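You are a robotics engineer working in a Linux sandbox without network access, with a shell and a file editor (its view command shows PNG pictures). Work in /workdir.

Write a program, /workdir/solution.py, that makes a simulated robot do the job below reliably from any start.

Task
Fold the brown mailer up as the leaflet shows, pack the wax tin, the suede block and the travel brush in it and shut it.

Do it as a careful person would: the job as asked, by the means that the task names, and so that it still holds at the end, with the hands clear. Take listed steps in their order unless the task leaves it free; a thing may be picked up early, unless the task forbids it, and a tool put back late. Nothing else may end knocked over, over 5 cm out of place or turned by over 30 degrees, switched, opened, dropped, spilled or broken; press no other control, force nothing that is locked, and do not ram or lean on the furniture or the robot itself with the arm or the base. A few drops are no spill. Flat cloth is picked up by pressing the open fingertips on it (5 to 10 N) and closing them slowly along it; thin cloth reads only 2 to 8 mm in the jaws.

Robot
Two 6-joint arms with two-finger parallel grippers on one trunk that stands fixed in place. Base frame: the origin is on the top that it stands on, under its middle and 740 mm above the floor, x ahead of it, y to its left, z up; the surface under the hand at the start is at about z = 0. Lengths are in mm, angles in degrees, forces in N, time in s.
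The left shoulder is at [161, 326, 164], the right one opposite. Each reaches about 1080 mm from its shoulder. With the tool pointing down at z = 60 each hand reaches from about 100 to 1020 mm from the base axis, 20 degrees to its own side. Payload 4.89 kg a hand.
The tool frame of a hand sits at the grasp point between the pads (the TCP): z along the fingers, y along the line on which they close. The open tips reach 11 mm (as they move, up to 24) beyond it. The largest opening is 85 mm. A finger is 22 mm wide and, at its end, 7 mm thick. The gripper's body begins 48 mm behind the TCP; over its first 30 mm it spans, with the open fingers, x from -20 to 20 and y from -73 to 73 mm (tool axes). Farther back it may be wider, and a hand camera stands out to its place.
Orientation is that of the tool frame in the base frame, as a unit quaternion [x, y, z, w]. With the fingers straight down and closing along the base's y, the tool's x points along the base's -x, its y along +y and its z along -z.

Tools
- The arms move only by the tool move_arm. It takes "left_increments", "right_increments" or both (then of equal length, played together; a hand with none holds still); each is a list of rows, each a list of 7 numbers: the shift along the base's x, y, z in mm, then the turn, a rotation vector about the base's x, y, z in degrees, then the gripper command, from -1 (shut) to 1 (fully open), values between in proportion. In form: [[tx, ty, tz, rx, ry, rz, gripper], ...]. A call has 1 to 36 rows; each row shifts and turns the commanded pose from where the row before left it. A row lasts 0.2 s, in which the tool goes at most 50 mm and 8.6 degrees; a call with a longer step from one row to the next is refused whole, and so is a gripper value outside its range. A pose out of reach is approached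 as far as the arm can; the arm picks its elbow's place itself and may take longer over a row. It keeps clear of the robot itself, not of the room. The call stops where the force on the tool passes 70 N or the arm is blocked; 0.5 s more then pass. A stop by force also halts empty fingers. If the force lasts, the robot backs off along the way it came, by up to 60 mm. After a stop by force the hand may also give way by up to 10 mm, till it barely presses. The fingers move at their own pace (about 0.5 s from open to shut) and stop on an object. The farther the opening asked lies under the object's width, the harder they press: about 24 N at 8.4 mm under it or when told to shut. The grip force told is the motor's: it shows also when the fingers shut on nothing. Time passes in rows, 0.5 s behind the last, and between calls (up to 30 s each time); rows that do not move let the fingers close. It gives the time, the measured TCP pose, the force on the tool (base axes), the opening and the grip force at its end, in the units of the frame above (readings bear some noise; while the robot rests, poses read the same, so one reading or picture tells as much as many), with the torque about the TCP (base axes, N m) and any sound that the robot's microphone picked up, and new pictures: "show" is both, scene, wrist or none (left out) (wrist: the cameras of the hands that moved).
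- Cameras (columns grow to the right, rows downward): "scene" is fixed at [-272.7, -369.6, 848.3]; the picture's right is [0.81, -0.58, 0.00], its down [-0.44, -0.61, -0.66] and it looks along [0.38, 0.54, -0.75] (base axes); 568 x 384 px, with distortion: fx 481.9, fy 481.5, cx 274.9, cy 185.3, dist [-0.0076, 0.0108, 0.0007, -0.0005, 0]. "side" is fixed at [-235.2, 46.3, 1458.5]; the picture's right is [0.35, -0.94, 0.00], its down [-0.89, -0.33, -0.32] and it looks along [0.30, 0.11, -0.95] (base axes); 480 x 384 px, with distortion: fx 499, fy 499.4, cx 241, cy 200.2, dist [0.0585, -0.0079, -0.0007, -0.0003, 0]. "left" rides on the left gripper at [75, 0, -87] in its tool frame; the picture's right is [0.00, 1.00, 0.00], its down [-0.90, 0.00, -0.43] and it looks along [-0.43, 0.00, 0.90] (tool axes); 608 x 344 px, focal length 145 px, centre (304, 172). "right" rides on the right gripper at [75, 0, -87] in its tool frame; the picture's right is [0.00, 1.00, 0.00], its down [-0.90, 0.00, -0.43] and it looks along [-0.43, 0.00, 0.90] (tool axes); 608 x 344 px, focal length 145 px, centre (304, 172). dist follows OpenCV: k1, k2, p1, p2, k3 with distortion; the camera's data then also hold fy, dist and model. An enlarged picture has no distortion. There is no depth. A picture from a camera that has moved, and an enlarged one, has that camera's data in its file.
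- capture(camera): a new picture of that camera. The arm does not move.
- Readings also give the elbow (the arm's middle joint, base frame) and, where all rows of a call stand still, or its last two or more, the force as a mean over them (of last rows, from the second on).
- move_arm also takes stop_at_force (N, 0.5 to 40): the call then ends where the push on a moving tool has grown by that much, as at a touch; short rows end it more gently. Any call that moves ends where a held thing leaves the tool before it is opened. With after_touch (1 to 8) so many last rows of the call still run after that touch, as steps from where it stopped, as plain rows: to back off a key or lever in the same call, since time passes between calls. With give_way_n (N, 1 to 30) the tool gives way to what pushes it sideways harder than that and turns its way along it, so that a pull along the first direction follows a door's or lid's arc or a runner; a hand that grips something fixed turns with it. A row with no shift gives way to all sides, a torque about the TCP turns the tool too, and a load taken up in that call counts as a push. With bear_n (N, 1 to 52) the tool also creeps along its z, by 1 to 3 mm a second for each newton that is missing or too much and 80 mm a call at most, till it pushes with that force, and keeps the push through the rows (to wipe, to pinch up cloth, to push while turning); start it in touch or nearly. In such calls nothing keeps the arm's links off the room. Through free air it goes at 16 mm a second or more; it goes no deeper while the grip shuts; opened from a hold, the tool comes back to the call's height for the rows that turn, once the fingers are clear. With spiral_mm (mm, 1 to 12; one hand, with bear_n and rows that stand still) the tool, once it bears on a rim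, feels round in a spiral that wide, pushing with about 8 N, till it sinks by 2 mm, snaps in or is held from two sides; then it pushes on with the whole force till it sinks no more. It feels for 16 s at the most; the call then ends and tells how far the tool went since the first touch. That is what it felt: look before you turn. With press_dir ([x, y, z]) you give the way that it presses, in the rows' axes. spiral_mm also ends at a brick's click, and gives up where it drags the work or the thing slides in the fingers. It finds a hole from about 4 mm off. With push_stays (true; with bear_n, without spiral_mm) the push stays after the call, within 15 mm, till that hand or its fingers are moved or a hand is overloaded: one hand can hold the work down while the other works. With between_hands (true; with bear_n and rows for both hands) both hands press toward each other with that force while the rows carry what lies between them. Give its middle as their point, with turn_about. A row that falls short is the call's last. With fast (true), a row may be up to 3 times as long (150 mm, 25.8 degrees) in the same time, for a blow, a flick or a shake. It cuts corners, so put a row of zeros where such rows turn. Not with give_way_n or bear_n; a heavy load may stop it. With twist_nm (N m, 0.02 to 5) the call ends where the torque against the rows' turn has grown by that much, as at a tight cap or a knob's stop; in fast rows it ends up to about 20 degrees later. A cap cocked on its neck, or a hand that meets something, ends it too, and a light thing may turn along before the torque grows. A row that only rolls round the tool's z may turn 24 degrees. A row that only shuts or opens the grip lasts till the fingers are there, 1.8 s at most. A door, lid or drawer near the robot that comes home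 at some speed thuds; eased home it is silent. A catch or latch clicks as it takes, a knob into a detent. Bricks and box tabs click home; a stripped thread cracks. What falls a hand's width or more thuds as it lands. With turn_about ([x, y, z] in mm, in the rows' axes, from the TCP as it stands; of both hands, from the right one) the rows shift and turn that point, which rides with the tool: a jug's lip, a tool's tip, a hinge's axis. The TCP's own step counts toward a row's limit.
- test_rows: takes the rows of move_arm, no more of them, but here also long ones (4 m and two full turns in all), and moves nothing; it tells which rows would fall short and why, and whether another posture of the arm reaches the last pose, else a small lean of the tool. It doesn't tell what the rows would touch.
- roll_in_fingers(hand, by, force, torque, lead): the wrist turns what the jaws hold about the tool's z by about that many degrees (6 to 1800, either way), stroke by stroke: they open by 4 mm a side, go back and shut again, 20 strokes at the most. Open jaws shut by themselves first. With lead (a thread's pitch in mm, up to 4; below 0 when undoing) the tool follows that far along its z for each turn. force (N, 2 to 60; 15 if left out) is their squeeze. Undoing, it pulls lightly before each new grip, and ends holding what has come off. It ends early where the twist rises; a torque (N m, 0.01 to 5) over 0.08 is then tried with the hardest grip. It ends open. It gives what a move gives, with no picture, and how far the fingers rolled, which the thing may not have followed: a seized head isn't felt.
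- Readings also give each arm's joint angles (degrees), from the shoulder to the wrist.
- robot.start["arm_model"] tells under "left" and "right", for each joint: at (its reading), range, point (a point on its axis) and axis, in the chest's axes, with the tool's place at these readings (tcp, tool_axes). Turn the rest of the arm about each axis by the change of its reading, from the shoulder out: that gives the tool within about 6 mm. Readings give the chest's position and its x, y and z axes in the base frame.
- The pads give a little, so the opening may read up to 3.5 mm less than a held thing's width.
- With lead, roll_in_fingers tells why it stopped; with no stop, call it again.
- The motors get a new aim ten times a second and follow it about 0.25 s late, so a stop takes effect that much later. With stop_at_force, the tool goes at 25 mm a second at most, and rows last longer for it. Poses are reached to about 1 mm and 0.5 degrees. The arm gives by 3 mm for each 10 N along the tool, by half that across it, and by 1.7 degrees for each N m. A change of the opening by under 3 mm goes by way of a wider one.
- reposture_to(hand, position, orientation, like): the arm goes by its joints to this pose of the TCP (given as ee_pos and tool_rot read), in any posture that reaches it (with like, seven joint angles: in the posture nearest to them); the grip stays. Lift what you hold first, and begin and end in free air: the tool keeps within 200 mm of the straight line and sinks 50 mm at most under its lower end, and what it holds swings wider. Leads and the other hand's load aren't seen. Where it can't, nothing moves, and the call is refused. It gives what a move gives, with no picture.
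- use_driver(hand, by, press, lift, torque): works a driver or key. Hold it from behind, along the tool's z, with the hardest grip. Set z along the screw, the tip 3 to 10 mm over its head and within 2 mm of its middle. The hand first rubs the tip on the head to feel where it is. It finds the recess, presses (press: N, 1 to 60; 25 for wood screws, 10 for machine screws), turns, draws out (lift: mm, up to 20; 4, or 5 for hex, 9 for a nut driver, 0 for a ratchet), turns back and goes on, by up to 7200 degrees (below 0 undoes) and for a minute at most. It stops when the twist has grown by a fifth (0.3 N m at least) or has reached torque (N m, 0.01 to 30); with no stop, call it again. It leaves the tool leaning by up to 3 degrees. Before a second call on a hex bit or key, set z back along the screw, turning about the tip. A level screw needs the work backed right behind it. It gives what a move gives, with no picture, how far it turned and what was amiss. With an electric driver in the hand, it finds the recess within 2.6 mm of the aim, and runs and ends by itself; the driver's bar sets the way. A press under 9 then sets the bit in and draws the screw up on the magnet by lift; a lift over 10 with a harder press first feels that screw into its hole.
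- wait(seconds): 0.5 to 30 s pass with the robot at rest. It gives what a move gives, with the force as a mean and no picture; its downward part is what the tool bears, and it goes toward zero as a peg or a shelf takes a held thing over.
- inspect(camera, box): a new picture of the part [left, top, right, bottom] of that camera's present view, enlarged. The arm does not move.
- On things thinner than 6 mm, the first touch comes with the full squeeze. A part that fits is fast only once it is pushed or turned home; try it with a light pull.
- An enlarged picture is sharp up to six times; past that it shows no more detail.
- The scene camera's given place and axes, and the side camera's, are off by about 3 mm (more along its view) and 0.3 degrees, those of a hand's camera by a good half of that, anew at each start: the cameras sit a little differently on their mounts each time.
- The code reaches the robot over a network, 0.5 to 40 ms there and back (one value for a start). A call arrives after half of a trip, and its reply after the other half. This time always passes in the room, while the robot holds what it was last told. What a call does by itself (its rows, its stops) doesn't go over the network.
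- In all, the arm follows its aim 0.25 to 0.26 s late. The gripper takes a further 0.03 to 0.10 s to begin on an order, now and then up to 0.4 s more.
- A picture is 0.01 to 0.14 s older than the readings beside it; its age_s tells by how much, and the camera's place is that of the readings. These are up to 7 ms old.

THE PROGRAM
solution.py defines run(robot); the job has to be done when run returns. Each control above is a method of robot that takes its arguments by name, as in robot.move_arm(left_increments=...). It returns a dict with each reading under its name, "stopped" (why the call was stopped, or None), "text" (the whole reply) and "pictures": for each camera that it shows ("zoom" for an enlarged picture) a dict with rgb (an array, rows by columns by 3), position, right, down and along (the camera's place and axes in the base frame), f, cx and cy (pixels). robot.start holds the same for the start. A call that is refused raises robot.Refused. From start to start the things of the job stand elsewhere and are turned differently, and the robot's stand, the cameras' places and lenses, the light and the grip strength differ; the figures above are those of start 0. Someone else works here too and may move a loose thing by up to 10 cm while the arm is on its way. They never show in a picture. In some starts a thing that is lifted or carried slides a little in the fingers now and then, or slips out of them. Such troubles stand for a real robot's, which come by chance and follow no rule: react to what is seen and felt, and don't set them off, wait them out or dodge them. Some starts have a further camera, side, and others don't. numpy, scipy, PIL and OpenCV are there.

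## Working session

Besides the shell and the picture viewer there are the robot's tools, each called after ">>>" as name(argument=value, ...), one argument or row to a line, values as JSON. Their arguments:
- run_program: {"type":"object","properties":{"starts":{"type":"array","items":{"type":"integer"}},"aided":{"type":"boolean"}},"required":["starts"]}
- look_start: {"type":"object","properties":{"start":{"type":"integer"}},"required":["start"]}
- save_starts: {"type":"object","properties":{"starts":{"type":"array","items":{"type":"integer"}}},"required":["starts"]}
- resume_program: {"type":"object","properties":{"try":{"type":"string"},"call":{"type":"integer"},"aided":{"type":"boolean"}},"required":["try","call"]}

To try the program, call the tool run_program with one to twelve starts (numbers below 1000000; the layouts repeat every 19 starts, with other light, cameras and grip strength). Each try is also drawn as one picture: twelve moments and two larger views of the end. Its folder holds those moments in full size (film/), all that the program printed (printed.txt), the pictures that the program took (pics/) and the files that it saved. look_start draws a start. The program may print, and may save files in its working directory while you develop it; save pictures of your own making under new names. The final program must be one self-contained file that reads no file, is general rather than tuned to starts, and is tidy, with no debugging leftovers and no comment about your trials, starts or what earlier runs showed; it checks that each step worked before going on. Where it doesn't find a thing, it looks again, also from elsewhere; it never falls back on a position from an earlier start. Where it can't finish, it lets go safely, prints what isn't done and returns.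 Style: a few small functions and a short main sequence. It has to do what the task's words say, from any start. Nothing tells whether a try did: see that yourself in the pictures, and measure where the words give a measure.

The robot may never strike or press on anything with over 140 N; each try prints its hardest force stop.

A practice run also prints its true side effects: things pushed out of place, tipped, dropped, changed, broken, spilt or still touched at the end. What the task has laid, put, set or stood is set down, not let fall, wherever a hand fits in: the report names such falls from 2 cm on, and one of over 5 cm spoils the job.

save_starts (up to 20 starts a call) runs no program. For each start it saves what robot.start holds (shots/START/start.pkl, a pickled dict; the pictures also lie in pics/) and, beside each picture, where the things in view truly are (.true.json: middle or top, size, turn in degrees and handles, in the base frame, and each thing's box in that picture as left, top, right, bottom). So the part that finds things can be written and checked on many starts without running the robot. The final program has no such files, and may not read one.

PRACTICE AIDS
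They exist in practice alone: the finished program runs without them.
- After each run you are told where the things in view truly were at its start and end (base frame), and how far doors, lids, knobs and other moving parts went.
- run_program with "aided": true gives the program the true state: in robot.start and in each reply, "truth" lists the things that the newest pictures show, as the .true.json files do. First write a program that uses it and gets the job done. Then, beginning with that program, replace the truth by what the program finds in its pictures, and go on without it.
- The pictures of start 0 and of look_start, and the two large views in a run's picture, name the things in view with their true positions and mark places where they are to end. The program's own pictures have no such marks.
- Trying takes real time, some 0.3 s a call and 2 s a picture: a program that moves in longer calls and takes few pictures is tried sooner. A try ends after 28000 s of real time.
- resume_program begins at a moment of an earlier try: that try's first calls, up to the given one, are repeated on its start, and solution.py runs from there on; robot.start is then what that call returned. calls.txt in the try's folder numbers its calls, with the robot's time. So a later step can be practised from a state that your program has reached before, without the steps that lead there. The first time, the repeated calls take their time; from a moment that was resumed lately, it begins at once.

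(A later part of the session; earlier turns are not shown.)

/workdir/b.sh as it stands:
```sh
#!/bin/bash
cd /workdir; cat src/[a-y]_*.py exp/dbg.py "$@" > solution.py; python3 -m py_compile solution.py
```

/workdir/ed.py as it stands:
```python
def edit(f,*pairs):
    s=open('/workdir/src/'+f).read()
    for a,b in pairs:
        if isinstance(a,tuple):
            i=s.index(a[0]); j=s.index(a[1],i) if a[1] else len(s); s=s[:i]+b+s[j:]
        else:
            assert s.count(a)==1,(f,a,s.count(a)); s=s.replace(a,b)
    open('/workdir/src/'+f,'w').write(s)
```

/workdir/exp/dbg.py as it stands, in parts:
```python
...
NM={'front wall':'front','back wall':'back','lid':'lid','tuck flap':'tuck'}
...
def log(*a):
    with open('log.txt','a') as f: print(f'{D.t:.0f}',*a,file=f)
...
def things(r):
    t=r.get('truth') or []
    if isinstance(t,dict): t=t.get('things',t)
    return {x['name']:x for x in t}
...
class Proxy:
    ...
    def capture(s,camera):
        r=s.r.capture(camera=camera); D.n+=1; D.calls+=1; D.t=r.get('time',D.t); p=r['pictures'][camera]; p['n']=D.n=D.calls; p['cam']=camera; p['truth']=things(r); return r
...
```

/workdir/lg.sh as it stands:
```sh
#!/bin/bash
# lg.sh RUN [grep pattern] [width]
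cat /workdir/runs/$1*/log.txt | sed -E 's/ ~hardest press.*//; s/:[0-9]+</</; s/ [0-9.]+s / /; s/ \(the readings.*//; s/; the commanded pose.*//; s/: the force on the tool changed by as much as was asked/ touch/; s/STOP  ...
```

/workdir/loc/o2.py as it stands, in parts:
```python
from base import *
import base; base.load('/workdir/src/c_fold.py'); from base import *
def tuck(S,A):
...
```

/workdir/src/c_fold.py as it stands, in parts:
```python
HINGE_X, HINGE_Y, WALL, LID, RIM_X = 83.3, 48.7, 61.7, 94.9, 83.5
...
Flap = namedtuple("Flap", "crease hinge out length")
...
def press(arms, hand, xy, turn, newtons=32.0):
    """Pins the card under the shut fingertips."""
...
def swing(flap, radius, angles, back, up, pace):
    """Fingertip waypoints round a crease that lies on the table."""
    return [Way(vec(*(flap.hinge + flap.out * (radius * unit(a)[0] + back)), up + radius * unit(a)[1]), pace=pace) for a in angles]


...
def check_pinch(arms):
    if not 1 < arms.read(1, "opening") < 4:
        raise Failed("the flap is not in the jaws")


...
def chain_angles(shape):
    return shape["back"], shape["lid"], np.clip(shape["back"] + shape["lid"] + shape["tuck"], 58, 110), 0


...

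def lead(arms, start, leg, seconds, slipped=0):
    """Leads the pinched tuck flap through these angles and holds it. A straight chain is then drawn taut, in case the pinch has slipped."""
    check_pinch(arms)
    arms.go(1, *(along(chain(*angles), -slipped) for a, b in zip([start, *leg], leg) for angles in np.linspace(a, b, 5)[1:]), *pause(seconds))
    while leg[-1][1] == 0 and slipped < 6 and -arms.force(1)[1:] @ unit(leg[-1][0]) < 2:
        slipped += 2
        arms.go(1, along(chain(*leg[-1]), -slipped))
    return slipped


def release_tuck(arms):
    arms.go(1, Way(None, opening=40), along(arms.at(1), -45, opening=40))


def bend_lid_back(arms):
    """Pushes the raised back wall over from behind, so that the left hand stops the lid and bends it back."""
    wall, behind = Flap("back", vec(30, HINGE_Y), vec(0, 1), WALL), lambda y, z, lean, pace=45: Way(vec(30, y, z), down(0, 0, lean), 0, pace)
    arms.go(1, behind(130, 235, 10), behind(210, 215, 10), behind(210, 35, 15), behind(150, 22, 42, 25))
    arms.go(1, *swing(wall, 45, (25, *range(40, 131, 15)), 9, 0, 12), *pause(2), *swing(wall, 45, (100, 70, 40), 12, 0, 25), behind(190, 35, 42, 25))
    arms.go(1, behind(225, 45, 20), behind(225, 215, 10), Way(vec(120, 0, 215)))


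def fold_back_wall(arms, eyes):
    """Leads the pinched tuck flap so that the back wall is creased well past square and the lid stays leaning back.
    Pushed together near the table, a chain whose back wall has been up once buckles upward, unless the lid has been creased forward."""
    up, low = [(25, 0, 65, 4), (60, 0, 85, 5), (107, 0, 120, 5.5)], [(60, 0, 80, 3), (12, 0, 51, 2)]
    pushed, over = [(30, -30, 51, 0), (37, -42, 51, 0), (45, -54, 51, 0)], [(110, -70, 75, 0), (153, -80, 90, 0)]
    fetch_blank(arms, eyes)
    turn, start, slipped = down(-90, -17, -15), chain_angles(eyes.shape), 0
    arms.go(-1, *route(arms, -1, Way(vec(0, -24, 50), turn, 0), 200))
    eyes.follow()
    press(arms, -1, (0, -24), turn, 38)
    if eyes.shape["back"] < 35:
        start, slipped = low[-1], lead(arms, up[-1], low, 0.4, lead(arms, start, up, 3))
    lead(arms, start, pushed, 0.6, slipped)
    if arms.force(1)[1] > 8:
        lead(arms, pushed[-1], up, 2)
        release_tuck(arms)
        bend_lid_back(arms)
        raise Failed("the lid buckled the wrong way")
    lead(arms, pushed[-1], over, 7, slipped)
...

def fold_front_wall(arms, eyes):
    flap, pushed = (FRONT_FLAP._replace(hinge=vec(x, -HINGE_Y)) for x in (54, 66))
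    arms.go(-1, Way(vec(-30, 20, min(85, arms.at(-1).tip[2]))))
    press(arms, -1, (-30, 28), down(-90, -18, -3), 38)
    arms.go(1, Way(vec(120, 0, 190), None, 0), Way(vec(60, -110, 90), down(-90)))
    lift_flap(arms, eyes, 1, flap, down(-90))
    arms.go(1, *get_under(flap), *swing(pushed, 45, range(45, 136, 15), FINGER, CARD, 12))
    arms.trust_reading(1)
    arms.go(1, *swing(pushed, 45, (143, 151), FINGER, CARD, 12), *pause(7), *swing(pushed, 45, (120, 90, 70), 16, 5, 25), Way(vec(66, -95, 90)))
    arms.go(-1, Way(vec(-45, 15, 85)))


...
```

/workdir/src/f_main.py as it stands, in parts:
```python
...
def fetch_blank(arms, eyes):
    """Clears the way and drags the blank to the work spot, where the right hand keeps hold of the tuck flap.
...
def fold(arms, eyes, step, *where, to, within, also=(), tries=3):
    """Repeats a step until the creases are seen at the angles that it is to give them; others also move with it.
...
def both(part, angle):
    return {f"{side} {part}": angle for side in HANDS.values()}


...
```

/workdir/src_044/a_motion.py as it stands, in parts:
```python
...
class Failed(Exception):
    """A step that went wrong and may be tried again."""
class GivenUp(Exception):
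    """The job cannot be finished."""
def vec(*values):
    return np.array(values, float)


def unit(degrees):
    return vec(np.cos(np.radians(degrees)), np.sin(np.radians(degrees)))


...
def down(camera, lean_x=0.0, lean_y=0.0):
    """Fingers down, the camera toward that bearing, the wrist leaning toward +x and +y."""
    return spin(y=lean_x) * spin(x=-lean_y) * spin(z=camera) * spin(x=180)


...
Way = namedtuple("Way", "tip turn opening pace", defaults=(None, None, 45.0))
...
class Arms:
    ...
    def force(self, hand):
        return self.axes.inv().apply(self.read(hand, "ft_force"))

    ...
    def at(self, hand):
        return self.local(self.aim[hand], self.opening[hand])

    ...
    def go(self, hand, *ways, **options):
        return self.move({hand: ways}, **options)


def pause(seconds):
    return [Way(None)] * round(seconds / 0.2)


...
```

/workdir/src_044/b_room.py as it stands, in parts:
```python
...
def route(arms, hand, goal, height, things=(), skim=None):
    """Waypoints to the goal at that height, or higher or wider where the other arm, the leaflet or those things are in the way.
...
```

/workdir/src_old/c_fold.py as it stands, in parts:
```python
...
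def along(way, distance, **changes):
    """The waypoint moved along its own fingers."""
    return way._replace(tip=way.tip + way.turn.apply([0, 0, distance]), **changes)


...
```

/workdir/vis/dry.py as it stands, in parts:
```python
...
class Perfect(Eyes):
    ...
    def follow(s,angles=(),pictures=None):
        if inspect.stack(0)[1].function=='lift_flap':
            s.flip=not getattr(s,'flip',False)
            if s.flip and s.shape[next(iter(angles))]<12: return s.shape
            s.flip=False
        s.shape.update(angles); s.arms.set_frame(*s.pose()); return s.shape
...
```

```bash
cd /workdir && cat > /tmp/e1.py <<'EOF'
from ed import edit
edit('c_fold.py',
(('def lead(','def fold_front_wall('),'''def lead(arms, start, leg, seconds, slipped=0):
    """Leads the pinched tuck flap through these angles and holds it. A straight chain is then drawn taut, in case the pinch has slipped."""
    arms.go(1, *(along(chain(*angles), -slipped) for a, b in zip([start, *leg], leg) for angles in np.linspace(a, b, 5)[1:]), *pause(seconds))
    while leg[-1][1] == 0 and slipped < 6 and -arms.force(1)[1:] @ unit(leg[-1][0]) < 2:
        slipped += 2
        arms.go(1, along(chain(*leg[-1]), -slipped))
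    return slipped


def release_tuck(arms, start, last, slipped):
    lead(arms, start, [last], 0.4, slipped)
    arms.go(1, Way(None, opening=40), along(arms.at(1), -45, opening=40))


def bend_lid_back(arms):
    """Raises the lid from behind and pushes the back wall over, so that the left hand stops the lid and bends it back."""
    wall, behind = Flap("back", vec(30, HINGE_Y), vec(0, 1), WALL), lambda y, z, lean, pace=45: Way(vec(30, y, z), down(0, 0, lean), 0, pace)
    arms.go(1, behind(255, 200, 10), behind(255, 20, 15), behind(228, 16, 30, 15), *swing(wall, 172, range(12, 73, 12), 0, 0, 15),
            behind(108, 120, 32, 15), behind(98, 75, 36, 15), *swing(wall, 45, range(65, 141, 15), 9, 0, 12), *pause(2))
    arms.go(1, *swing(wall, 45, (100, 70, 40), 12, 0, 25), behind(190, 35, 40, 25), behind(225, 45, 20), behind(225, 215, 10), Way(vec(120, 0, 215)))


def fold_back_wall(arms, eyes):
    """Leads the pinched tuck flap so that the back wall is creased well past square and the lid stays leaning back.
    Pushed together near the table, a chain whose back wall has been up once buckles upward; one with its lid creased forward jams."""
    up, low = [(25, 0, 65, 4), (60, 0, 85, 5), (107, 0, 120, 5.5)], [(60, 0, 80, 3), (12, 0, 51, 2)]
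    pushed, over = [(30, -30, 51, 0), (37, -42, 51, 0), (45, -54, 51, 0)], [(110, -70, 75, 0), (153, -80, 90, 0)]
    fetch_blank(arms, eyes)
    turn, last, slipped = down(-90, -17, -15), chain_angles(eyes.shape), 0
    arms.go(-1, *route(arms, -1, Way(vec(0, -24, 50), turn, 0), 200))
    eyes.follow()
    press(arms, -1, (0, -24), turn, 38)
    for leg, seconds in ((up, 3), (low, 0.4), (pushed, 0.6)):
        check_pinch(arms)
        slipped, last = lead(arms, last, leg, seconds, slipped), leg[-1]
    if arms.force(1)[1] > 8:
        release_tuck(arms, last, (40, -10, 75, 0), slipped)
        bend_lid_back(arms)
        raise Failed("the lid was creased the wrong way")
    check_pinch(arms)
    lead(arms, last, over, 7, slipped)
    release_tuck(arms, over[-1], (90, -40, 90, 0), slipped)
    arms.go(1, Way(vec(120, 0, 190), opening=0))
    arms.go(-1, Way(vec(0, -24, 20)))


'''))
EOF
PYTHONPATH=. python3 /tmp/e1.py
cat > exp/chain.py <<'EOF'

import os
START=int(os.getcwd().split('start')[-1])
def peek(tag,arms):
    T=things(arms.robot.r.capture(camera='left'))
    P={NM[n[13:]]:t['now'] for n,t in T.items() if 'now' in t and n[13:] in NM}
    log('PEEK',tag,[P.get(k) for k in('back','lid','tuck')],arms.force(1).round(),arms.force(-1).round())
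class X: s=0; used=False
SLIDE={207:13,226:16,245:20,264:26,283:None}[START]
_chain,_close,_lead,_bend=chain,close_on,lead,bend_lid_back
def chain(*a):
    if a[0]>70 and not X.used: X.s,X.used=SLIDE or 0,True
    return along(_chain(*a),X.s)
def close_on(*a): X.s=0; _close(*a)
def lead(arms,start,leg,*a):
    first=not X.used
    r=_lead(arms,start,leg,*a); peek((leg[-1],r),arms)
    if first and SLIDE is None: arms.go(1,Way(None,opening=12),*pause(1),Way(None,opening=0),*pause(1))
    return r
def bend_lid_back(arms):
    peek('free',arms)
    wall, behind = Flap("back", vec(30, HINGE_Y), vec(0, 1), WALL), lambda y, z, lean, pace=45: Way(vec(30, y, z), down(0, 0, lean), 0, pace)
    arms.go(1, behind(255, 200, 10), behind(255, 20, 15), behind(228, 16, 30, 15)); peek('behind',arms)
    arms.go(1, *swing(wall, 172, range(12, 73, 12), 0, 0, 15)); peek('arc',arms)
    arms.go(1, behind(108, 120, 32, 15), behind(98, 75, 36, 15)); peek('down',arms)
    arms.go(1, *swing(wall, 45, range(65, 141, 15), 9, 0, 12), *pause(2)); peek('over',arms)
    arms.go(1, *swing(wall, 45, (100, 70, 40), 12, 0, 25), behind(190, 35, 40, 25), behind(225, 45, 20), behind(225, 215, 10), Way(vec(120, 0, 215))); peek('done',arms)
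def fold_tray(arms,eyes):
    fold(arms, eyes, fold_back_wall, to={"back": 81, "lid": -38}, within=14, also={"tuck": 40, **both("back ear", -12)}, tries=3)
    raise GivenUp('exp')
EOF
./b.sh exp/chain.py
```

```text
(no output)
```

>>> run_program(
  starts=[207,226,245,264,283],
  aided=true,
)

```text
start 207: the program ran to its end; ended at 287 s after 208 calls; force stops 0; side effects: none; picture: runs/047_start207/film.png
truly, at the start (base frame, mm): brown mailer middle [170.0, -51.0, 1.0], turned -98.0 degrees; wax tin middle [170.0, -331.0, 9.0], turned -122.0 degrees; brown mailer inside top [174.0, -51.0, 2.0], turned -98.0 degrees; suede block middle [19.0, 195.0, 8.0], turned 42.0 degrees; travel brush middle [317.0, -308.0, 11.0], turned 89.0 degrees; brown mailer tuck flap middle [401.0, -85.0, 1.0], turned to -0.0 degrees (shut 90.0, open 0.0); brown mailer left lid wing middle [342.0, 25.0, 1.0], turned to 0.0 degrees (shut 90.0, open 0.0); brown mailer lid middle [326.0, -74.0, 1.0], turned to -0.0 degrees (shut 90.0, open 0.0); brown mailer left back ear middle [262.0, 41.0, 1.0], turned to 0.0 degrees (shut 90.0, open 0.0); brown mailer right lid wing middle [312.0, -173.0, 1.0], turned to 0.0 degrees (shut 90.0, open 0.0); brown mailer back wall middle [249.0, -63.0, 1.0], turned to -0.0 degrees (shut 90.0, open 0.0); brown mailer right back ear middle [232.0, -166.0, 1.0], turned to 0.0 degrees (shut 90.0, open 0.0); brown mailer left outer wall middle [187.0, 65.0, 1.0], turned to -0.0 degrees (shut 90.0, open 0.0); brown mailer left wall top middle [192.0, 98.0, 1.0], turned to -0.0 degrees (shut 90.0, open 0.0); brown mailer left inner wall middle [197.0, 130.0, 1.0], turned to -0.0 degrees (shut 90.0, open 0.0)
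truly, at the end (base frame, mm): brown mailer middle [238.0, -14.0, 1.0], turned -90.0 degrees; wax tin middle [170.0, -331.0, 9.0], turned -122.0 degrees; brown mailer inside top [242.0, -14.0, 2.0], turned -90.0 degrees; suede block middle [19.0, 195.0, 8.0], turned 42.0 degrees; travel brush middle [317.0, -308.0, 11.0], turned 89.0 degrees; brown mailer right lid wing middle [342.0, -115.0, 63.0], turned to -0.9 degrees (shut 90.0, open 0.0); brown mailer tuck flap middle [353.0, -15.0, 133.0], turned to -41.8 degrees (shut 90.0, open 0.0); brown mailer left lid wing middle [343.0, 86.0, 63.0], turned to -0.9 degrees (shut 90.0, open 0.0); brown mailer lid middle [342.0, -15.0, 63.0], turned to 82.4 degrees (shut 90.0, open 0.0); brown mailer right back ear middle [314.0, -119.0, 8.0], turned to 0.3 degrees (shut 90.0, open 0.0); brown mailer left back ear middle [315.0, 90.0, 8.0], turned to 0.2 degrees (shut 90.0, open 0.0); brown mailer right wall top middle [237.0, -165.0, 1.0], turned to -0.0 degrees (shut 90.0, open 0.0); brown mailer left inner wall middle [239.0, 169.0, 1.0], turned to -0.0 degrees (shut 90.0, open 0.0); brown mailer right outer wall middle [237.0, -131.0, 1.0], turned to 0.0 degrees (shut 90.0, open 0.0); brown mailer right inner wall middle [237.0, -197.0, 1.0], turned to -0.0 degrees (shut 90.0, open 0.0); brown mailer left wall top middle [239.0, 136.0, 1.0], turned to -0.0 degrees (shut 90.0, open 0.0)
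truly, parts that move: brown mailer tuck flap turns from 90 (shut) to 0 (open) degrees: -0 at the start, -90.5 to 58.6 on the way, -41.8 at the end; brown mailer left lid wing turns from 90 (shut) to 0 (open) degrees: 0 at the start, -11.6 to 0.3 on the way, -0.9 at the end; brown mailer lid turns from 90 (shut) to 0 (open) degrees: -0 at the start, -0 to 150.8 on the way, 82.4 at the end; brown mailer left back ear turns from 90 (shut) to 0 (open) degrees: 0 at the start, 0 to 0.2 on the way, 0.2 at the end; brown mailer right lid wing turns from 90 (shut) to 0 (open) degrees: 0 at the start, -11.6 to 0.4 on the way, -0.9 at the end; brown mailer back wall turns from 90 (shut) to 0 (open) degrees: -0 at the start, -0.1 to 97.6 on the way, 13.8 at the end; brown mailer right back ear turns from 90 (shut) to 0 (open) degrees: 0 at the start, 0 to 0.4 on the way, 0.3 at the end; brown mailer left outer wall turns from 90 (shut) to 0 (open) degrees: -0 at the start, -0 to 0.3 on the way, 0.1 at the end
Not finished: the back crease stands at 14 instead of 81 degrees, the lid crease stands at 73 instead of -38 degrees

start 226: the program ran to its end; ended at 279 s after 188 calls; force stops 0; side effects: none; picture: runs/047_start226/film.png
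truly, at the start (base frame, mm): brown mailer middle [170.0, -51.0, 1.0], turned -98.0 degrees; wax tin middle [170.0, -331.0, 9.0], turned -122.0 degrees; brown mailer inside top [174.0, -51.0, 2.0], turned -98.0 degrees; suede block middle [19.0, 195.0, 8.0], turned 42.0 degrees; travel brush middle [317.0, -308.0, 11.0], turned 89.0 degrees; brown mailer tuck flap middle [401.0, -85.0, 1.0], turned to -0.0 degrees (shut 90.0, open 0.0); brown mailer lid middle [326.0, -74.0, 1.0], turned to -0.0 degrees (shut 90.0, open 0.0); brown mailer left lid wing middle [342.0, 25.0, 1.0], turned to 0.0 degrees (shut 90.0, open 0.0); brown mailer right lid wing middle [312.0, -173.0, 1.0], turned to 0.0 degrees (shut 90.0, open 0.0); brown mailer back wall middle [249.0, -63.0, 1.0], turned to -0.0 degrees (shut 90.0, open 0.0); brown mailer left back ear middle [262.0, 41.0, 1.0], turned to 0.0 degrees (shut 90.0, open 0.0); brown mailer right back ear middle [232.0, -166.0, 1.0], turned to 0.0 degrees (shut 90.0, open 0.0); brown mailer left outer wall middle [187.0, 65.0, 1.0], turned to -0.0 degrees (shut 90.0, open 0.0); brown mailer right outer wall middle [153.0, -167.0, 1.0], turned to -0.0 degrees (shut 90.0, open 0.0); brown mailer left wall top middle [192.0, 98.0, 1.0], turned to -0.0 degrees (shut 90.0, open 0.0)
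truly, at the end (base frame, mm): brown mailer middle [241.0, -14.0, 1.0], turned -89.0 degrees; wax tin middle [170.0, -331.0, 9.0], turned -122.0 degrees; brown mailer inside top [245.0, -14.0, 2.0], turned -89.0 degrees; suede block middle [19.0, 195.0, 8.0], turned 42.0 degrees; travel brush middle [317.0, -308.0, 11.0], turned 89.0 degrees; brown mailer right lid wing middle [372.0, -113.0, 66.0], turned to -0.9 degrees (shut 90.0, open 0.0); brown mailer left lid wing middle [369.0, 88.0, 66.0], turned to -0.9 degrees (shut 90.0, open 0.0); brown mailer tuck flap middle [404.0, -12.0, 132.0], turned to 6.0 degrees (shut 90.0, open 0.0); brown mailer right back ear middle [318.0, -117.0, 12.0], turned to 0.3 degrees (shut 90.0, open 0.0); brown mailer lid middle [370.0, -12.0, 65.0], turned to 38.9 degrees (shut 90.0, open 0.0); brown mailer left back ear middle [315.0, 92.0, 12.0], turned to 0.2 degrees (shut 90.0, open 0.0); brown mailer right wall top middle [243.0, -164.0, 1.0], turned to -0.0 degrees (shut 90.0, open 0.0); brown mailer right outer wall middle [243.0, -131.0, 1.0], turned to 0.0 degrees (shut 90.0, open 0.0); brown mailer left inner wall middle [238.0, 169.0, 1.0], turned to -0.0 degrees (shut 90.0, open 0.0); brown mailer right inner wall middle [244.0, -197.0, 1.0], turned to -0.0 degrees (shut 90.0, open 0.0); brown mailer left wall top middle [239.0, 136.0, 1.0], turned to -0.0 degrees (shut 90.0, open 0.0)
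truly, parts that move: brown mailer tuck flap turns from 90 (shut) to 0 (open) degrees: -0 at the start, -85.7 to 58.9 on the way, 6 at the end; brown mailer lid turns from 90 (shut) to 0 (open) degrees: -0 at the start, -0 to 151.1 on the way, 38.9 at the end; brown mailer left lid wing turns from 90 (shut) to 0 (open) degrees: 0 at the start, -12.5 to 0.3 on the way, -0.9 at the end; brown mailer right lid wing turns from 90 (shut) to 0 (open) degrees: 0 at the start, -12.5 to 0.4 on the way, -0.9 at the end; brown mailer back wall turns from 90 (shut) to 0 (open) degrees: -0 at the start, -0.1 to 93.5 on the way, 21.8 at the end; brown mailer left back ear turns from 90 (shut) to 0 (open) degrees: 0 at the start, 0 to 0.3 on the way, 0.2 at the end; brown mailer right back ear turns from 90 (shut) to 0 (open) degrees: 0 at the start, 0 to 0.4 on the way, 0.3 at the end; brown mailer left outer wall turns from 90 (shut) to 0 (open) degrees: -0 at the start, -0 to 0.5 on the way, 0 at the end
Not finished: the back crease stands at 30 instead of 81 degrees, the lid crease stands at 21 instead of -38 degrees

start 245: the program ran to its end; ended at 301 s after 202 calls; force stops 0; side effects: none; picture: runs/047_start245/film.png
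truly, at the start (base frame, mm): brown mailer middle [170.0, -51.0, 1.0], turned -98.0 degrees; wax tin middle [170.0, -331.0, 9.0], turned -122.0 degrees; brown mailer inside top [174.0, -51.0, 2.0], turned -98.0 degrees; suede block middle [19.0, 195.0, 8.0], turned 42.0 degrees; travel brush middle [317.0, -308.0, 11.0], turned 89.0 degrees; brown mailer tuck flap middle [401.0, -85.0, 1.0], turned to -0.0 degrees (shut 90.0, open 0.0); brown mailer left lid wing middle [342.0, 25.0, 1.0], turned to 0.0 degrees (shut 90.0, open 0.0); brown mailer lid middle [326.0, -74.0, 1.0], turned to -0.0 degrees (shut 90.0, open 0.0); brown mailer right lid wing middle [312.0, -173.0, 1.0], turned to 0.0 degrees (shut 90.0, open 0.0); brown mailer left back ear middle [262.0, 41.0, 1.0], turned to 0.0 degrees (shut 90.0, open 0.0); brown mailer back wall middle [249.0, -63.0, 1.0], turned to -0.0 degrees (shut 90.0, open 0.0); long post middle [280.0, -1195.0, 71.0], turned -90.0 degrees
truly, at the end (base frame, mm): brown mailer middle [239.0, -14.0, 1.0], turned -90.0 degrees; wax tin middle [421.0, -235.0, 9.0], turned 118.0 degrees; brown mailer inside top [243.0, -14.0, 2.0], turned -90.0 degrees; suede block middle [19.0, 195.0, 8.0], turned 42.0 degrees; travel brush middle [329.0, -309.0, 11.0], turned 70.0 degrees; brown mailer right lid wing middle [336.0, -115.0, 69.0], turned to -1.2 degrees (shut 90.0, open 0.0); brown mailer tuck flap middle [334.0, -14.0, 141.0], turned to -33.9 degrees (shut 90.0, open 0.0); brown mailer left lid wing middle [335.0, 86.0, 69.0], turned to -1.2 degrees (shut 90.0, open 0.0); brown mailer lid middle [335.0, -14.0, 69.0], turned to 83.3 degrees (shut 90.0, open 0.0); brown mailer right back ear middle [315.0, -119.0, 11.0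], turned to 0.3 degrees (shut 90.0, open 0.0); brown mailer left back ear middle [315.0, 90.0, 11.0], turned to 0.2 degrees (shut 90.0, open 0.0); brown mailer right wall top middle [240.0, -165.0, 1.0], turned to -0.0 degrees (shut 90.0, open 0.0); brown mailer right outer wall middle [240.0, -131.0, 1.0], turned to 0.1 degrees (shut 90.0, open 0.0); brown mailer right inner wall middle [240.0, -197.0, 1.0], turned to -0.0 degrees (shut 90.0, open 0.0); brown mailer left inner wall middle [239.0, 168.0, 1.0], turned to -0.0 degrees (shut 90.0, open 0.0); brown mailer left wall top middle [239.0, 136.0, 1.0], turned to -0.0 degrees (shut 90.0, open 0.0)
truly, parts that move: brown mailer tuck flap turns from 90 (shut) to 0 (open) degrees: -0 at the start, -87.3 to 58.8 on the way, -33.9 at the end; brown mailer left lid wing turns from 90 (shut) to 0 (open) degrees: 0 at the start, -13.3 to 0.3 on the way, -1.2 at the end; brown mailer lid turns from 90 (shut) to 0 (open) degrees: -0 at the start, -0 to 151.4 on the way, 83.3 at the end; brown mailer right lid wing turns from 90 (shut) to 0 (open) degrees: 0 at the start, -13.3 to 0.4 on the way, -1.2 at the end; brown mailer left back ear turns from 90 (shut) to 0 (open) degrees: 0 at the start, 0 to 0.3 on the way, 0.2 at the end; brown mailer back wall turns from 90 (shut) to 0 (open) degrees: -0 at the start, -0.1 to 91.6 on the way, 20.2 at the end; brown mailer right back ear turns from 90 (shut) to 0 (open) degrees: 0 at the start, 0 to 0.4 on the way, 0.3 at the end; brown mailer left inner wall turns from 90 (shut) to 0 (open) degrees: -0 at the start, -0 to -0 on the way, -0 at the end
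Not finished: the back crease stands at 20 instead of 81 degrees, the lid crease stands at 86 instead of -38 degrees

start 264: the program ran to its end; ended at 255 s after 174 calls; force stops 0; side effects: none; picture: runs/047_start264/film.png
truly, at the start (base frame, mm): brown mailer middle [170.0, -51.0, 1.0], turned -98.0 degrees; wax tin middle [170.0, -331.0, 9.0], turned -122.0 degrees; brown mailer inside top [174.0, -51.0, 2.0], turned -98.0 degrees; suede block middle [19.0, 195.0, 8.0], turned 42.0 degrees; travel brush middle [317.0, -308.0, 11.0], turned 89.0 degrees; brown mailer tuck flap middle [401.0, -85.0, 1.0], turned to -0.0 degrees (shut 90.0, open 0.0); brown mailer left lid wing middle [342.0, 25.0, 1.0], turned to 0.0 degrees (shut 90.0, open 0.0); brown mailer lid middle [326.0, -74.0, 1.0], turned to -0.0 degrees (shut 90.0, open 0.0); brown mailer right lid wing middle [312.0, -173.0, 1.0], turned to 0.0 degrees (shut 90.0, open 0.0); brown mailer left back ear middle [262.0, 41.0, 1.0], turned to 0.0 degrees (shut 90.0, open 0.0); brown mailer back wall middle [249.0, -63.0, 1.0], turned to -0.0 degrees (shut 90.0, open 0.0)
truly, at the end (base frame, mm): brown mailer middle [238.0, -13.0, 1.0], turned -90.0 degrees; wax tin middle [170.0, -331.0, 9.0], turned -122.0 degrees; brown mailer inside top [242.0, -13.0, 2.0], turned -90.0 degrees; suede block middle [19.0, 195.0, 8.0], turned 42.0 degrees; travel brush middle [317.0, -308.0, 11.0], turned 89.0 degrees; brown mailer right lid wing middle [344.0, -113.0, 62.0], turned to -1.1 degrees (shut 90.0, open 0.0); brown mailer tuck flap middle [357.0, -12.0, 131.0], turned to -40.2 degrees (shut 90.0, open 0.0); brown mailer left lid wing middle [343.0, 88.0, 62.0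], turned to -1.1 degrees (shut 90.0, open 0.0); brown mailer lid middle [343.0, -12.0, 62.0], turned to 81.5 degrees (shut 90.0, open 0.0); brown mailer right back ear middle [315.0, -117.0, 7.0], turned to 0.3 degrees (shut 90.0, open 0.0); brown mailer left back ear middle [314.0, 92.0, 7.0], turned to 0.3 degrees (shut 90.0, open 0.0); brown mailer right wall top middle [238.0, -163.0, 1.0], turned to -0.0 degrees (shut 90.0, open 0.0); brown mailer left inner wall middle [237.0, 170.0, 1.0], turned to -0.0 degrees (shut 90.0, open 0.0); brown mailer left wall top middle [237.0, 138.0, 1.0], turned to -0.0 degrees (shut 90.0, open 0.0); brown mailer right outer wall middle [238.0, -130.0, 1.0], turned to 0.0 degrees (shut 90.0, open 0.0); brown mailer right inner wall middle [239.0, -196.0, 1.0], turned to -0.0 degrees (shut 90.0, open 0.0)
truly, parts that move: brown mailer tuck flap turns from 90 (shut) to 0 (open) degrees: -0 at the start, -88.2 to 76 on the way, -40.2 at the end; brown mailer left lid wing turns from 90 (shut) to 0 (open) degrees: 0 at the start, -12.8 to 0.2 on the way, -1.1 at the end; brown mailer lid turns from 90 (shut) to 0 (open) degrees: -0 at the start, -0 to 151.2 on the way, 81.5 at the end; brown mailer right lid wing turns from 90 (shut) to 0 (open) degrees: 0 at the start, -12.8 to 0.4 on the way, -1.1 at the end; brown mailer left back ear turns from 90 (shut) to 0 (open) degrees: 0 at the start, 0 to 0.3 on the way, 0.3 at the end; brown mailer back wall turns from 90 (shut) to 0 (open) degrees: -0 at the start, -0.1 to 88.6 on the way, 12.3 at the end; brown mailer right back ear turns from 90 (shut) to 0 (open) degrees: 0 at the start, 0 to 0.4 on the way, 0.3 at the end; brown mailer left inner wall turns from 90 (shut) to 0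 (open) degrees: -0 at the start, -0 to -0 on the way, -0 at the end
Not finished: the back crease stands at 13 instead of 81 degrees, the lid crease stands at 82 instead of -38 degrees

start 283: the program ran to its end; ended at 846 s after 533 calls; force stops 3, the hardest at 72 N; side effects: none; picture: runs/047_start283/film.png
truly, at the start (base frame, mm): brown mailer middle [170.0, -51.0, 1.0], turned -98.0 degrees; wax tin middle [170.0, -331.0, 9.0], turned -122.0 degrees; brown mailer inside top [174.0, -51.0, 2.0], turned -98.0 degrees; suede block middle [19.0, 195.0, 8.0], turned 42.0 degrees; travel brush middle [317.0, -308.0, 11.0], turned 89.0 degrees; brown mailer tuck flap middle [401.0, -85.0, 1.0], turned to -0.0 degrees (shut 90.0, open 0.0); brown mailer lid middle [326.0, -74.0, 1.0], turned to -0.0 degrees (shut 90.0, open 0.0); brown mailer left lid wing middle [342.0, 25.0, 1.0], turned to 0.0 degrees (shut 90.0, open 0.0); brown mailer right lid wing middle [312.0, -173.0, 1.0], turned to 0.0 degrees (shut 90.0, open 0.0); brown mailer back wall middle [249.0, -62.0, 1.0], turned to -0.0 degrees (shut 90.0, open 0.0); brown mailer left back ear middle [262.0, 41.0, 1.0], turned to 0.0 degrees (shut 90.0, open 0.0); brown mailer right back ear middle [232.0, -166.0, 1.0], turned to 0.0 degrees (shut 90.0, open 0.0); brown mailer left outer wall middle [187.0, 65.0, 1.0], turned to -0.0 degrees (shut 90.0, open 0.0); brown mailer left wall top middle [192.0, 98.0, 1.0], turned to -0.0 degrees (shut 90.0, open 0.0); brown mailer right outer wall middle [153.0, -167.0, 1.0], turned to -0.0 degrees (shut 90.0, open 0.0); brown mailer left inner wall middle [197.0, 130.0, 1.0], turned to -0.0 degrees (shut 90.0, open 0.0)
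truly, at the end (base frame, mm): brown mailer middle [-12.0, -44.0, 1.0], turned -156.0 degrees; wax tin middle [419.0, -234.0, 9.0], turned 88.0 degrees; brown mailer inside top [-10.0, -48.0, 2.0], turned -156.0 degrees; suede block middle [19.0, 195.0, 8.0], turned 42.0 degrees; travel brush middle [328.0, -310.0, 11.0], turned 73.0 degrees; brown mailer tuck flap middle [35.0, -152.0, 133.0], turned to -36.6 degrees (shut 90.0, open 0.0); brown mailer lid middle [30.0, -141.0, 63.0], turned to 80.5 degrees (shut 90.0, open 0.0); brown mailer left lid wing middle [122.0, -101.0, 63.0], turned to -1.0 degrees (shut 90.0, open 0.0); brown mailer right lid wing middle [-62.0, -181.0, 63.0], turned to -1.0 degrees (shut 90.0, open 0.0); brown mailer back wall middle [19.0, -116.0, 8.0], turned to 13.4 degrees (shut 90.0, open 0.0); brown mailer left back ear middle [115.0, -73.0, 8.0], turned to 0.2 degrees (shut 90.0, open 0.0); brown mailer left outer wall middle [95.0, 3.0, 1.0], turned to 0.0 degrees (shut 90.0, open 0.0); brown mailer left wall top middle [126.0, 16.0, 1.0], turned to 0.0 degrees (shut 90.0, open 0.0); brown mailer front wall middle [-44.0, 28.0, 1.0], turned to 0.5 degrees (shut 90.0, open 0.0); brown mailer left front ear middle [53.0, 69.0, 1.0], turned to 0.2 degrees (shut 90.0, open 0.0); brown mailer left inner wall middle [156.0, 29.0, 1.0], turned to -0.0 degrees (shut 90.0, open 0.0)
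truly, parts that move: brown mailer tuck flap turns from 90 (shut) to 0 (open) degrees: -0 at the start, -86.6 to 68.2 on the way, -36.6 at the end; brown mailer lid turns from 90 (shut) to 0 (open) degrees: -0 at the start, -0 to 150.5 on the way, 80.5 at the end; brown mailer left lid wing turns from 90 (shut) to 0 (open) degrees: 0 at the start, -11.1 to 0.2 on the way, -1 at the end; brown mailer right lid wing turns from 90 (shut) to 0 (open) degrees: 0 at the start, -11.1 to 0.4 on the way, -1 at the end; brown mailer back wall turns from 90 (shut) to 0 (open) degrees: -0 at the start, -0.1 to 100.6 on the way, 13.4 at the end; brown mailer left back ear turns from 90 (shut) to 0 (open) degrees: 0 at the start, 0 to 0.2 on the way, 0.2 at the end; brown mailer right back ear turns from 90 (shut) to 0 (open) degrees: 0 at the start, 0 to 0.4 on the way, 0.4 at the end; brown mailer left outer wall turns from 90 (shut) to 0 (open) degrees: -0 at the start, -0 to 0.2 on the way, 0 at the end
Not finished: the blank could not be brought to the work spot
```

```bash
cd /workdir; for s in 207 226 245 264 283; do echo == $s; ./lg.sh 047_start$s 'PEEK|FAILED|STOP|SEE (fold<|look_over|grab_raised)|leant' 130 | head -30; done
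```

```text
== 207
76 PEEK ((107, 0, 120, 5.5), 6) [97.6, 14.9, 7.8] [ 6.  2. -4.] [-5.  1. 37.]
80 PEEK ((12, 0, 51, 2), 6) [-0.0, 17.1, 34.6] [-0.  4.  1.] [-5. -2. 37.]
83 PEEK ((45, -54, 51, 0), 6) [-0.1, 13.6, 51.4] [ 3. 23.  6.] [-5. -8. 38.]
85 PEEK ((40, -10, 75, 0), 6) [20.1, 19.9, 35.2] [2. 2. 1.] [-4. -7. 37.]
86 PEEK free [18.4, 12.2, 32.0] [-0.  1.  0.] [-5. -7. 37.]
88 PEEK behind [18.4, 12.2, 32.0] [ 1. -0.  0.] [-4. -6. 38.]
92 PEEK arc [56.8, 19.1, 33.4] [-0.  0.  0.] [-3. -6. 38.]
94 PEEK down [29.4, 69.8, 31.9] [-0.  1.  1.] [-4. -5. 37.]
98 PEEK over [50.3, 150.8, -86.9] [-1.  1.  8.] [-3. -5. 37.]
103 PEEK done [17.1, 137.4, -36.7] [-1. -0.  0.] [-3. -3. 37.]
103 FAILED fold_back_wall<fold the lid was creased the wrong way
110 SEE look_over<fold p61 [237 -16 -90] 273/320 err[-0.7 -0.3 -0.2] back=36 lid=-78(85) tuck=40(-35)
118 SEE grab_raised_tuck<fetch_blank p65 [237 -17 -90] 235/273 err[-0.1 -0.8 -0.1] back=16(18) lid=62(85) tuck=32(-35)
123 FAILED check_pinch<close_on the flap is not in the jaws
128 SEE grab_raised_tuck<fetch_blank p73 [190 -7 -98] 434/494 err[-1.  -0.8  0.3] back=23(24) lid=73(86) tuck=1(-33)
142 SEE grab_raised_tuck<fetch_blank p90 [268 -16 -91] 444/530 err[-1.5 -0.5 -0. ] back=25(24) lid=82(86) tuck=-19(-26)
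156 SEE grab_raised_tuck<fetch_blank p107 [251 -15 -91] 456/491 err[-1.2 -0.8  0. ] back=25(24) lid=84(86) tuck=-27(-26)
180 PEEK ((107, 0, 120, 5.5), 0) [90.9, 17.8, 3.7] [ 6.  2. -5.] [-7. -0. 42.]
184 PEEK ((12, 0, 51, 2), 0) [12.2, 3.3, 33.7] [  0. -10.  -1.] [-5.  3. 38.]
188 PEEK ((45, -54, 51, 0), 0) [-0.1, 24.6, 28.4] [ 1. 16.  8.] [-4. -1. 37.]
190 PEEK ((40, -10, 75, 0), 0) [30.4, 9.9, 33.9] [ 1. -6. -3.] [-4.  0. 38.]
191 PEEK free [20.1, 25.2, 5.6] [-0.  0.  1.] [-4.  1. 37.]
194 PEEK behind [20.1, 25.2, 5.6] [-1.  0. -0.] [-4.  0. 36.]
198 PEEK arc [34.2, 57.3, 5.6] [-0.  1. -1.] [-3.  0. 36.]
200 PEEK down [25.8, 78.9, 5.3] [-0.  1.  0.] [-4. -0. 37.]
204 PEEK over [50.1, 149.9, -86.3] [1. 1. 7.] [-3.  0. 36.]
209 PEEK done [17.8, 137.2, -36.5] [ 0. -0.  0.] [-4.  2. 36.]
209 FAILED fold_back_wall<fold the lid was creased the wrong way
216 SEE look_over<fold p139 [238 -14 -91] 367/406 err[-1.4 -0.7 -0.1] back=21 lid=79(84) tuck=-23(-35)
224 SEE grab_raised_tuck<fetch_blank p143 [238 -13 -91] 512/540 err[-1.5 -0.6 -0.2] back=20(19) lid=82(84) tuck=-33(-35)
== 226
78 PEEK ((107, 0, 120, 5.5), 6) [93.5, 19.9, 6.7] [ 3.  2. -3.] [-1.  2. 38.]
82 PEEK ((12, 0, 51, 2), 6) [-0.0, 17.0, 34.7] [0. 4. 2.] [-1.  1. 38.]
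86 PEEK ((45, -54, 51, 0), 6) [-0.1, 16.6, 39.1] [ 4. 30.  8.] [ -1. -11.  40.]
88 PEEK ((40, -10, 75, 0), 6) [16.5, 24.7, 34.3] [-1.  2.  2.] [ -2. -10.  39.]
89 PEEK free [17.7, 16.4, 31.5] [-0. -0.  0.] [ -2. -11.  40.]
91 PEEK behind [17.7, 16.4, 31.5] [-0.  0.  0.] [-3. -9. 40.]
95 PEEK arc [52.0, 23.4, 32.8] [-0.  1. -0.] [-1. -7. 39.]
97 PEEK down [27.5, 70.4, 31.2] [1. 1. 0.] [-1. -8. 39.]
102 PEEK over [48.2, 151.1, -85.7] [-1.  2.  9.] [-2. -8. 39.]
107 PEEK done [14.7, 138.1, -33.3] [ 0.  0. -0.] [-1. -8. 39.]
107 FAILED fold_back_wall<fold the lid was creased the wrong way
114 SEE look_over<fold p62 [237 -14 -90] 269/337 err[ 1.7  0.2 -0.3] back=35 lid=-85(84) tuck=45(-32)
122 SEE grab_raised_tuck<fetch_blank p66 [236 -15 -90] 175/223 err[ 2.4 -1.1 -0.4] back=15(16) lid=64(84) tuck=27(-32)
127 FAILED check_pinch<close_on the flap is not in the jaws
132 SEE grab_raised_tuck<fetch_blank p74 [200 -8 -97] 287/436 err[1.  2.2 0.2] back=22(23) lid=74(86) tuck=7(-29)
146 SEE grab_raised_tuck<fetch_blank p91 [274 -16 -89] 366/544 err[0.6 2.  0.6] back=29(23) lid=78(86) tuck=-16(-22)
172 PEEK ((107, 0, 120, 5.5), 0) [92.6, 17.3, 4.9] [ 6.  3. -6.] [-6.  1. 38.]
176 PEEK ((12, 0, 51, 2), 0) [7.7, 8.1, 34.7] [ 2. -4. -1.] [-4.  5. 35.]
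180 PEEK ((45, -54, 51, 0), 0) [-0.1, 21.4, 32.3] [ 3. 19.  8.] [-3. -3. 35.]
182 PEEK ((40, -10, 75, 0), 0) [24.5, 16.1, 34.0] [ 1. -2. -2.] [-4. -2. 36.]
183 PEEK free [19.2, 26.0, 5.9] [ 0. -0.  0.] [-4. -1. 35.]
185 PEEK behind [19.2, 26.0, 5.9] [ 1. -0.  0.] [-3. -1. 36.]
189 PEEK arc [31.5, 58.7, 5.9] [0. 0. 0.] [-4. -0. 35.]
191 PEEK down [22.5, 79.4, 5.5] [0. 1. 2.] [-3. -1. 34.]
196 PEEK over [46.0, 149.8, -83.3] [1. 1. 8.] [-2. -0. 34.]
200 PEEK done [17.9, 136.8, -31.1] [ 1.  0. -0.] [-3. -1. 35.]
200 FAILED fold_back_wall<fold the lid was creased the wrong way
208 SEE look_over<fold p123 [245 -17 -90] 440/517 err[1.2 0.6 0.1] back=24 lid=84(84) tuck=-26(-26)
216 SEE grab_raised_tuck<fetch_blank p127 [244 -17 -90] 342/494 err[ 1.2 -0.4 -0.1] back=16(24) lid=93(84) tuck=-28(-26)
242 PEEK ((107, 0, 120, 5.5), 0) [88.4, 14.3, 4.3] [ 4.  4. -7.] [-5.  3. 45.]
== 245
35   c15 lower<set_down R[153 277 10] e[1.7 1.3 11.6] o50.4 STOP row 5 (right hand) touch
106 PEEK ((107, 0, 120, 5.5), 6) [83.4, 37.9, -1.3] [2. 1. 0.] [-2. -1. 34.]
110 PEEK ((12, 0, 51, 2), 6) [-0.1, 14.0, 39.0] [ 1. 14.  4.] [-2. -2. 34.]
114 PEEK ((45, -54, 51, 0), 6) [-0.1, 9.9, 54.8] [ 3. 31.  6.] [ -2. -15.  36.]
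115 PEEK ((40, -10, 75, 0), 6) [6.6, 37.4, 30.8] [-1.  1.  1.] [ -3. -13.  34.]
117 PEEK free [13.6, 23.6, 23.0] [-0.  0.  1.] [ -2. -11.  35.]
119 PEEK behind [13.6, 23.6, 23.0] [ 1. -0.  0.] [ -2. -12.  35.]
123 PEEK arc [45.7, 35.0, 23.9] [-0.  0.  1.] [ -2. -10.  35.]
125 PEEK down [24.1, 75.6, 22.7] [1. 0. 1.] [-2. -9. 35.]
129 PEEK over [49.0, 151.4, -86.3] [ 0.  2. 10.] [ -1. -10.  35.]
134 PEEK done [16.1, 138.2, -37.5] [1. 0. 0.] [-2. -7. 34.]
134 FAILED fold_back_wall<fold the lid was creased the wrong way
141 SEE look_over<fold p72 [236 -10 -90] 262/334 err[-1.8 -0.8  0.2] back=36 lid=-83(85) tuck=45(-36)
149 SEE grab_raised_tuck<fetch_blank p76 [237 -11 -90] 200/235 err[-0.9  0.5  0.1] back=17(17) lid=66(85) tuck=16(-36)
153 FAILED check_pinch<close_on the flap is not in the jaws
158 SEE grab_raised_tuck<fetch_blank p84 [187 -7 -95] 382/494 err[ 0.7 -0.1 -0. ] back=21(20) lid=78(85) tuck=-15(-34)
172 SEE grab_raised_tuck<fetch_blank p101 [251 -15 -90] 505/531 err[-0.1  0.4 -0.3] back=18(19) lid=86(85) tuck=-27(-27)
196 PEEK ((107, 0, 120, 5.5), 0) [90.3, 19.7, 2.9] [ 7.  3. -5.] [-7.  3. 41.]
200 PEEK ((12, 0, 51, 2), 0) [11.9, 3.1, 34.7] [  1. -12.  -3.] [-6.  5. 35.]
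204 PEEK ((45, -54, 51, 0), 0) [-0.1, 24.5, 28.2] [ 3. 15.  7.] [-4.  2. 36.]
206 PEEK ((40, -10, 75, 0), 0) [30.6, 10.1, 33.4] [ 1. -7. -5.] [-4.  3. 35.]
207 PEEK free [19.0, 26.7, 5.5] [ 0. -0. -0.] [-4.  2. 37.]
209 PEEK behind [19.0, 26.7, 5.5] [-0. -1. -0.] [-5.  2. 36.]
213 PEEK arc [33.1, 59.1, 5.5] [ 1. -0.  0.] [-5.  2. 36.]
215 PEEK down [24.7, 80.8, 5.1] [0. 1. 1.] [-3.  2. 36.]
220 PEEK over [50.9, 150.1, -87.3] [1. 0. 8.] [-4.  2. 35.]
225 PEEK done [12.2, 82.2, None] [-0. -0. -0.] [-3.  2. 36.]
225 FAILED fold_back_wall<fold the lid was creased the wrong way
232 SEE look_over<fold p133 [240 -12 -90] 410/417 err[-0.8 -0.2 -0.2] back=12 lid=81(82) tuck=-34(-41)
238 SEE grab_raised_tuck<fetch_blank p137 [241 -13 -90] 395/417 err[-0.1  0.4 -0.1] back=12(13) lid=81(82) tuck=-35(-41)
== 264
76 PEEK ((107, 0, 120, 5.5), 6) [74.8, 50.3, -4.7] [2. 1. 0.] [-3. -1. 35.]
80 PEEK ((12, 0, 51, 2), 6) [-0.1, 11.1, 43.9] [ 2. 22.  5.] [-2. -7. 37.]
84 PEEK ((45, -54, 51, 0), 6) [-0.1, 3.1, 76.0] [ 2. 24.  3.] [ -3. -11.  37.]
85 PEEK ((40, -10, 75, 0), 6) [-0.0, 44.9, 30.8] [1. 3. 2.] [ -3. -11.  38.]
86 PEEK free [14.1, 20.4, 26.7] [-1.  0. -1.] [ -3. -11.  38.]
88 PEEK behind [14.1, 20.4, 26.7] [ 0. -1. -0.] [ -2. -11.  37.]
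92 PEEK arc [45.0, 35.7, 28.2] [0. 0. 0.] [-3. -9. 37.]
94 PEEK down [22.7, 79.1, 26.7] [0. 0. 1.] [-2. -9. 36.]
99 PEEK over [47.6, 151.2, -84.2] [ 0.  2. 10.] [-2. -8. 36.]
104 PEEK done [9.8, 83.4, None] [-0.  0.  0.] [-2. -8. 36.]
104 FAILED fold_back_wall<fold the lid was creased the wrong way
111 SEE look_over<fold p61 [236 -18 -90] 299/325 err[ 0.6 -1.1 -0.3] back=11 lid=-22(83) tuck=-3(-36)
118 SEE grab_raised_tuck<fetch_blank p65 [235 -18 -90] 177/217 err[ 1.5 -1.6 -0.4] back=20(10) lid=50(83) tuck=-42(-36)
123 FAILED check_pinch<close_on the flap is not in the jaws
127 SEE grab_raised_tuck<fetch_blank p73 [233 -18 -91] 411/493 err[ 1.6 -1.4 -0.2] back=18(18) lid=81(83) tuck=-28(-33)
152 PEEK ((107, 0, 120, 5.5), 0) [88.6, 19.8, 2.5] [ 6.  3. -4.] [-6.  1. 41.]
156 PEEK ((12, 0, 51, 2), 0) [12.2, 2.8, 34.5] [  1. -11.  -2.] [-5.  3. 36.]
159 PEEK ((45, -54, 51, 0), 0) [-0.1, 24.1, 28.7] [ 2. 17.  8.] [-4.  1. 35.]
161 PEEK ((40, -10, 75, 0), 0) [29.7, 10.5, 33.7] [ 1. -6. -5.] [-4.  1. 36.]
163 PEEK free [18.6, 26.8, 5.6] [-1.  1.  0.] [-3.  1. 36.]
165 PEEK behind [18.6, 26.8, 5.6] [-1.  0.  0.] [-4.  1. 36.]
169 PEEK arc [32.2, 59.3, 5.6] [-0.  0.  0.] [-3.  1. 36.]
171 PEEK down [24.4, 80.9, 5.2] [ 1. -0.  0.] [-3. -1. 36.]
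175 PEEK over [48.4, 149.7, -83.3] [2. 1. 7.] [-3. -1. 36.]
180 PEEK done [16.1, 137.2, -34.1] [-0.  0.  0.] [-4.  1. 35.]
180 FAILED fold_back_wall<fold the lid was creased the wrong way
187 SEE look_over<fold p105 [237 -14 -90] 406/408 err[ 1.1 -1.5  0.2] back=17 lid=82(83) tuck=-29(-33)
193 SEE grab_raised_tuck<fetch_blank p109 [237 -15 -90] 427/457 err[ 1.9 -1.2  0.1] back=16(17) lid=83(83) tuck=-30(-33)
217 PEEK ((107, 0, 120, 5.5), 0) [87.6, 20.0, 2.3] [ 5.  2. -6.] [-6. -1. 43.]
221 PEEK ((12, 0, 51, 2), 0) [12.5, 3.1, 34.2] [ -0. -10.  -2.] [-5.  2. 37.]
== 283
34   c15 lower<set_down R[150 273 10] e[0.9 -1. 9.4] o50.1 STOP row 5 (right hand) touch
104 PEEK ((107, 0, 120, 5.5), 0) [100.6, 4.5, 10.2] [ 6.  3. -4.] [-6. -0. 38.]
115 PEEK ((12, 0, 51, 2), 6) [-0.0, 15.9, 38.4] [-1.  7.  2.] [-4. -2. 35.]
118 PEEK ((45, -54, 51, 0), 6) [-0.1, 8.0, 68.2] [ 2. 13.  2.] [-3. -2. 36.]
120 PEEK ((40, -10, 75, 0), 6) [10.2, 34.6, 31.3] [2. 3. 1.] [-3. -2. 35.]
122 PEEK free [16.7, 18.2, 33.2] [-0.  0.  0.] [-4. -2. 35.]
124 PEEK behind [16.7, 18.2, 33.2] [-0.  0.  0.] [-3. -2. 36.]
128 PEEK arc [52.3, 25.6, 33.2] [ 0.  0. -0.] [-3. -2. 35.]
130 PEEK down [33.3, 67.0, 33.0] [1. 1. 1.] [-3. -1. 36.]
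134 PEEK over [50.7, 150.5, -86.6] [1. 2. 8.] [-3. -3. 35.]
139 PEEK done [16.3, 137.5, -36.9] [-1.  0.  1.] [-2. -1. 34.]
139 FAILED fold_back_wall<fold the lid was creased the wrong way
146 SEE look_over<fold p74 [236 -16 -89] 277/337 err[ 0.7 -0.7 -0. ] back=36 lid=-83(84) tuck=45(-36)
154 SEE grab_raised_tuck<fetch_blank p78 [237 -16 -90] 155/214 err[ 1.3 -0.5 -0.1] back=-13(17) lid=-139(84) tuck=-27(-36)
159   c80 close_on<close_on R[28 78 0] e[-2.1 42.3 39.5] rF[0 2 6] o81.3 STOP row 14 (right hand): the force on the tool passed it
159 FAILED close_on<close_on stopped in row 14 (right hand): the force on the tool passed its limit at 72 N
232 FAILED lift_flap<grab_flap the tuck flap would not lift
305 FAILED lift_flap<grab_flap the tuck flap would not lift
326 FAILED slide_blank<fetch_blank out of reach
357   c214 catch_edge<lift_flap lF[-3 -3 6] R[30 278 0] STOP row 4 (right hand): the force on the tool passed its limit at 70 N
357 FAILED catch_edge<lift_flap stopped in row 4 (right hand): the force on the tool passed its limit at 70 N
377 FAILED slide_blank<fetch_blank out of reach
441 FAILED lift_flap<grab_flap the tuck flap would not lift
461 FAILED slide_blank<fetch_blank out of reach
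485   c291 catch_edge<lift_flap R[28 278 0] STOP row 5 (right hand): the force on the tool passed its limit at 70 N
485 FAILED catch_edge<lift_flap stopped in row 5 (right hand): the force on the tool passed its limit at 70 N
505 FAILED slide_blank<fetch_blank out of reach
569 FAILED lift_flap<grab_flap the tuck flap would not lift
590 FAILED slide_blank<fetch_blank out of reach
656 FAILED lift_flap<grab_flap the tuck flap would not lift
```

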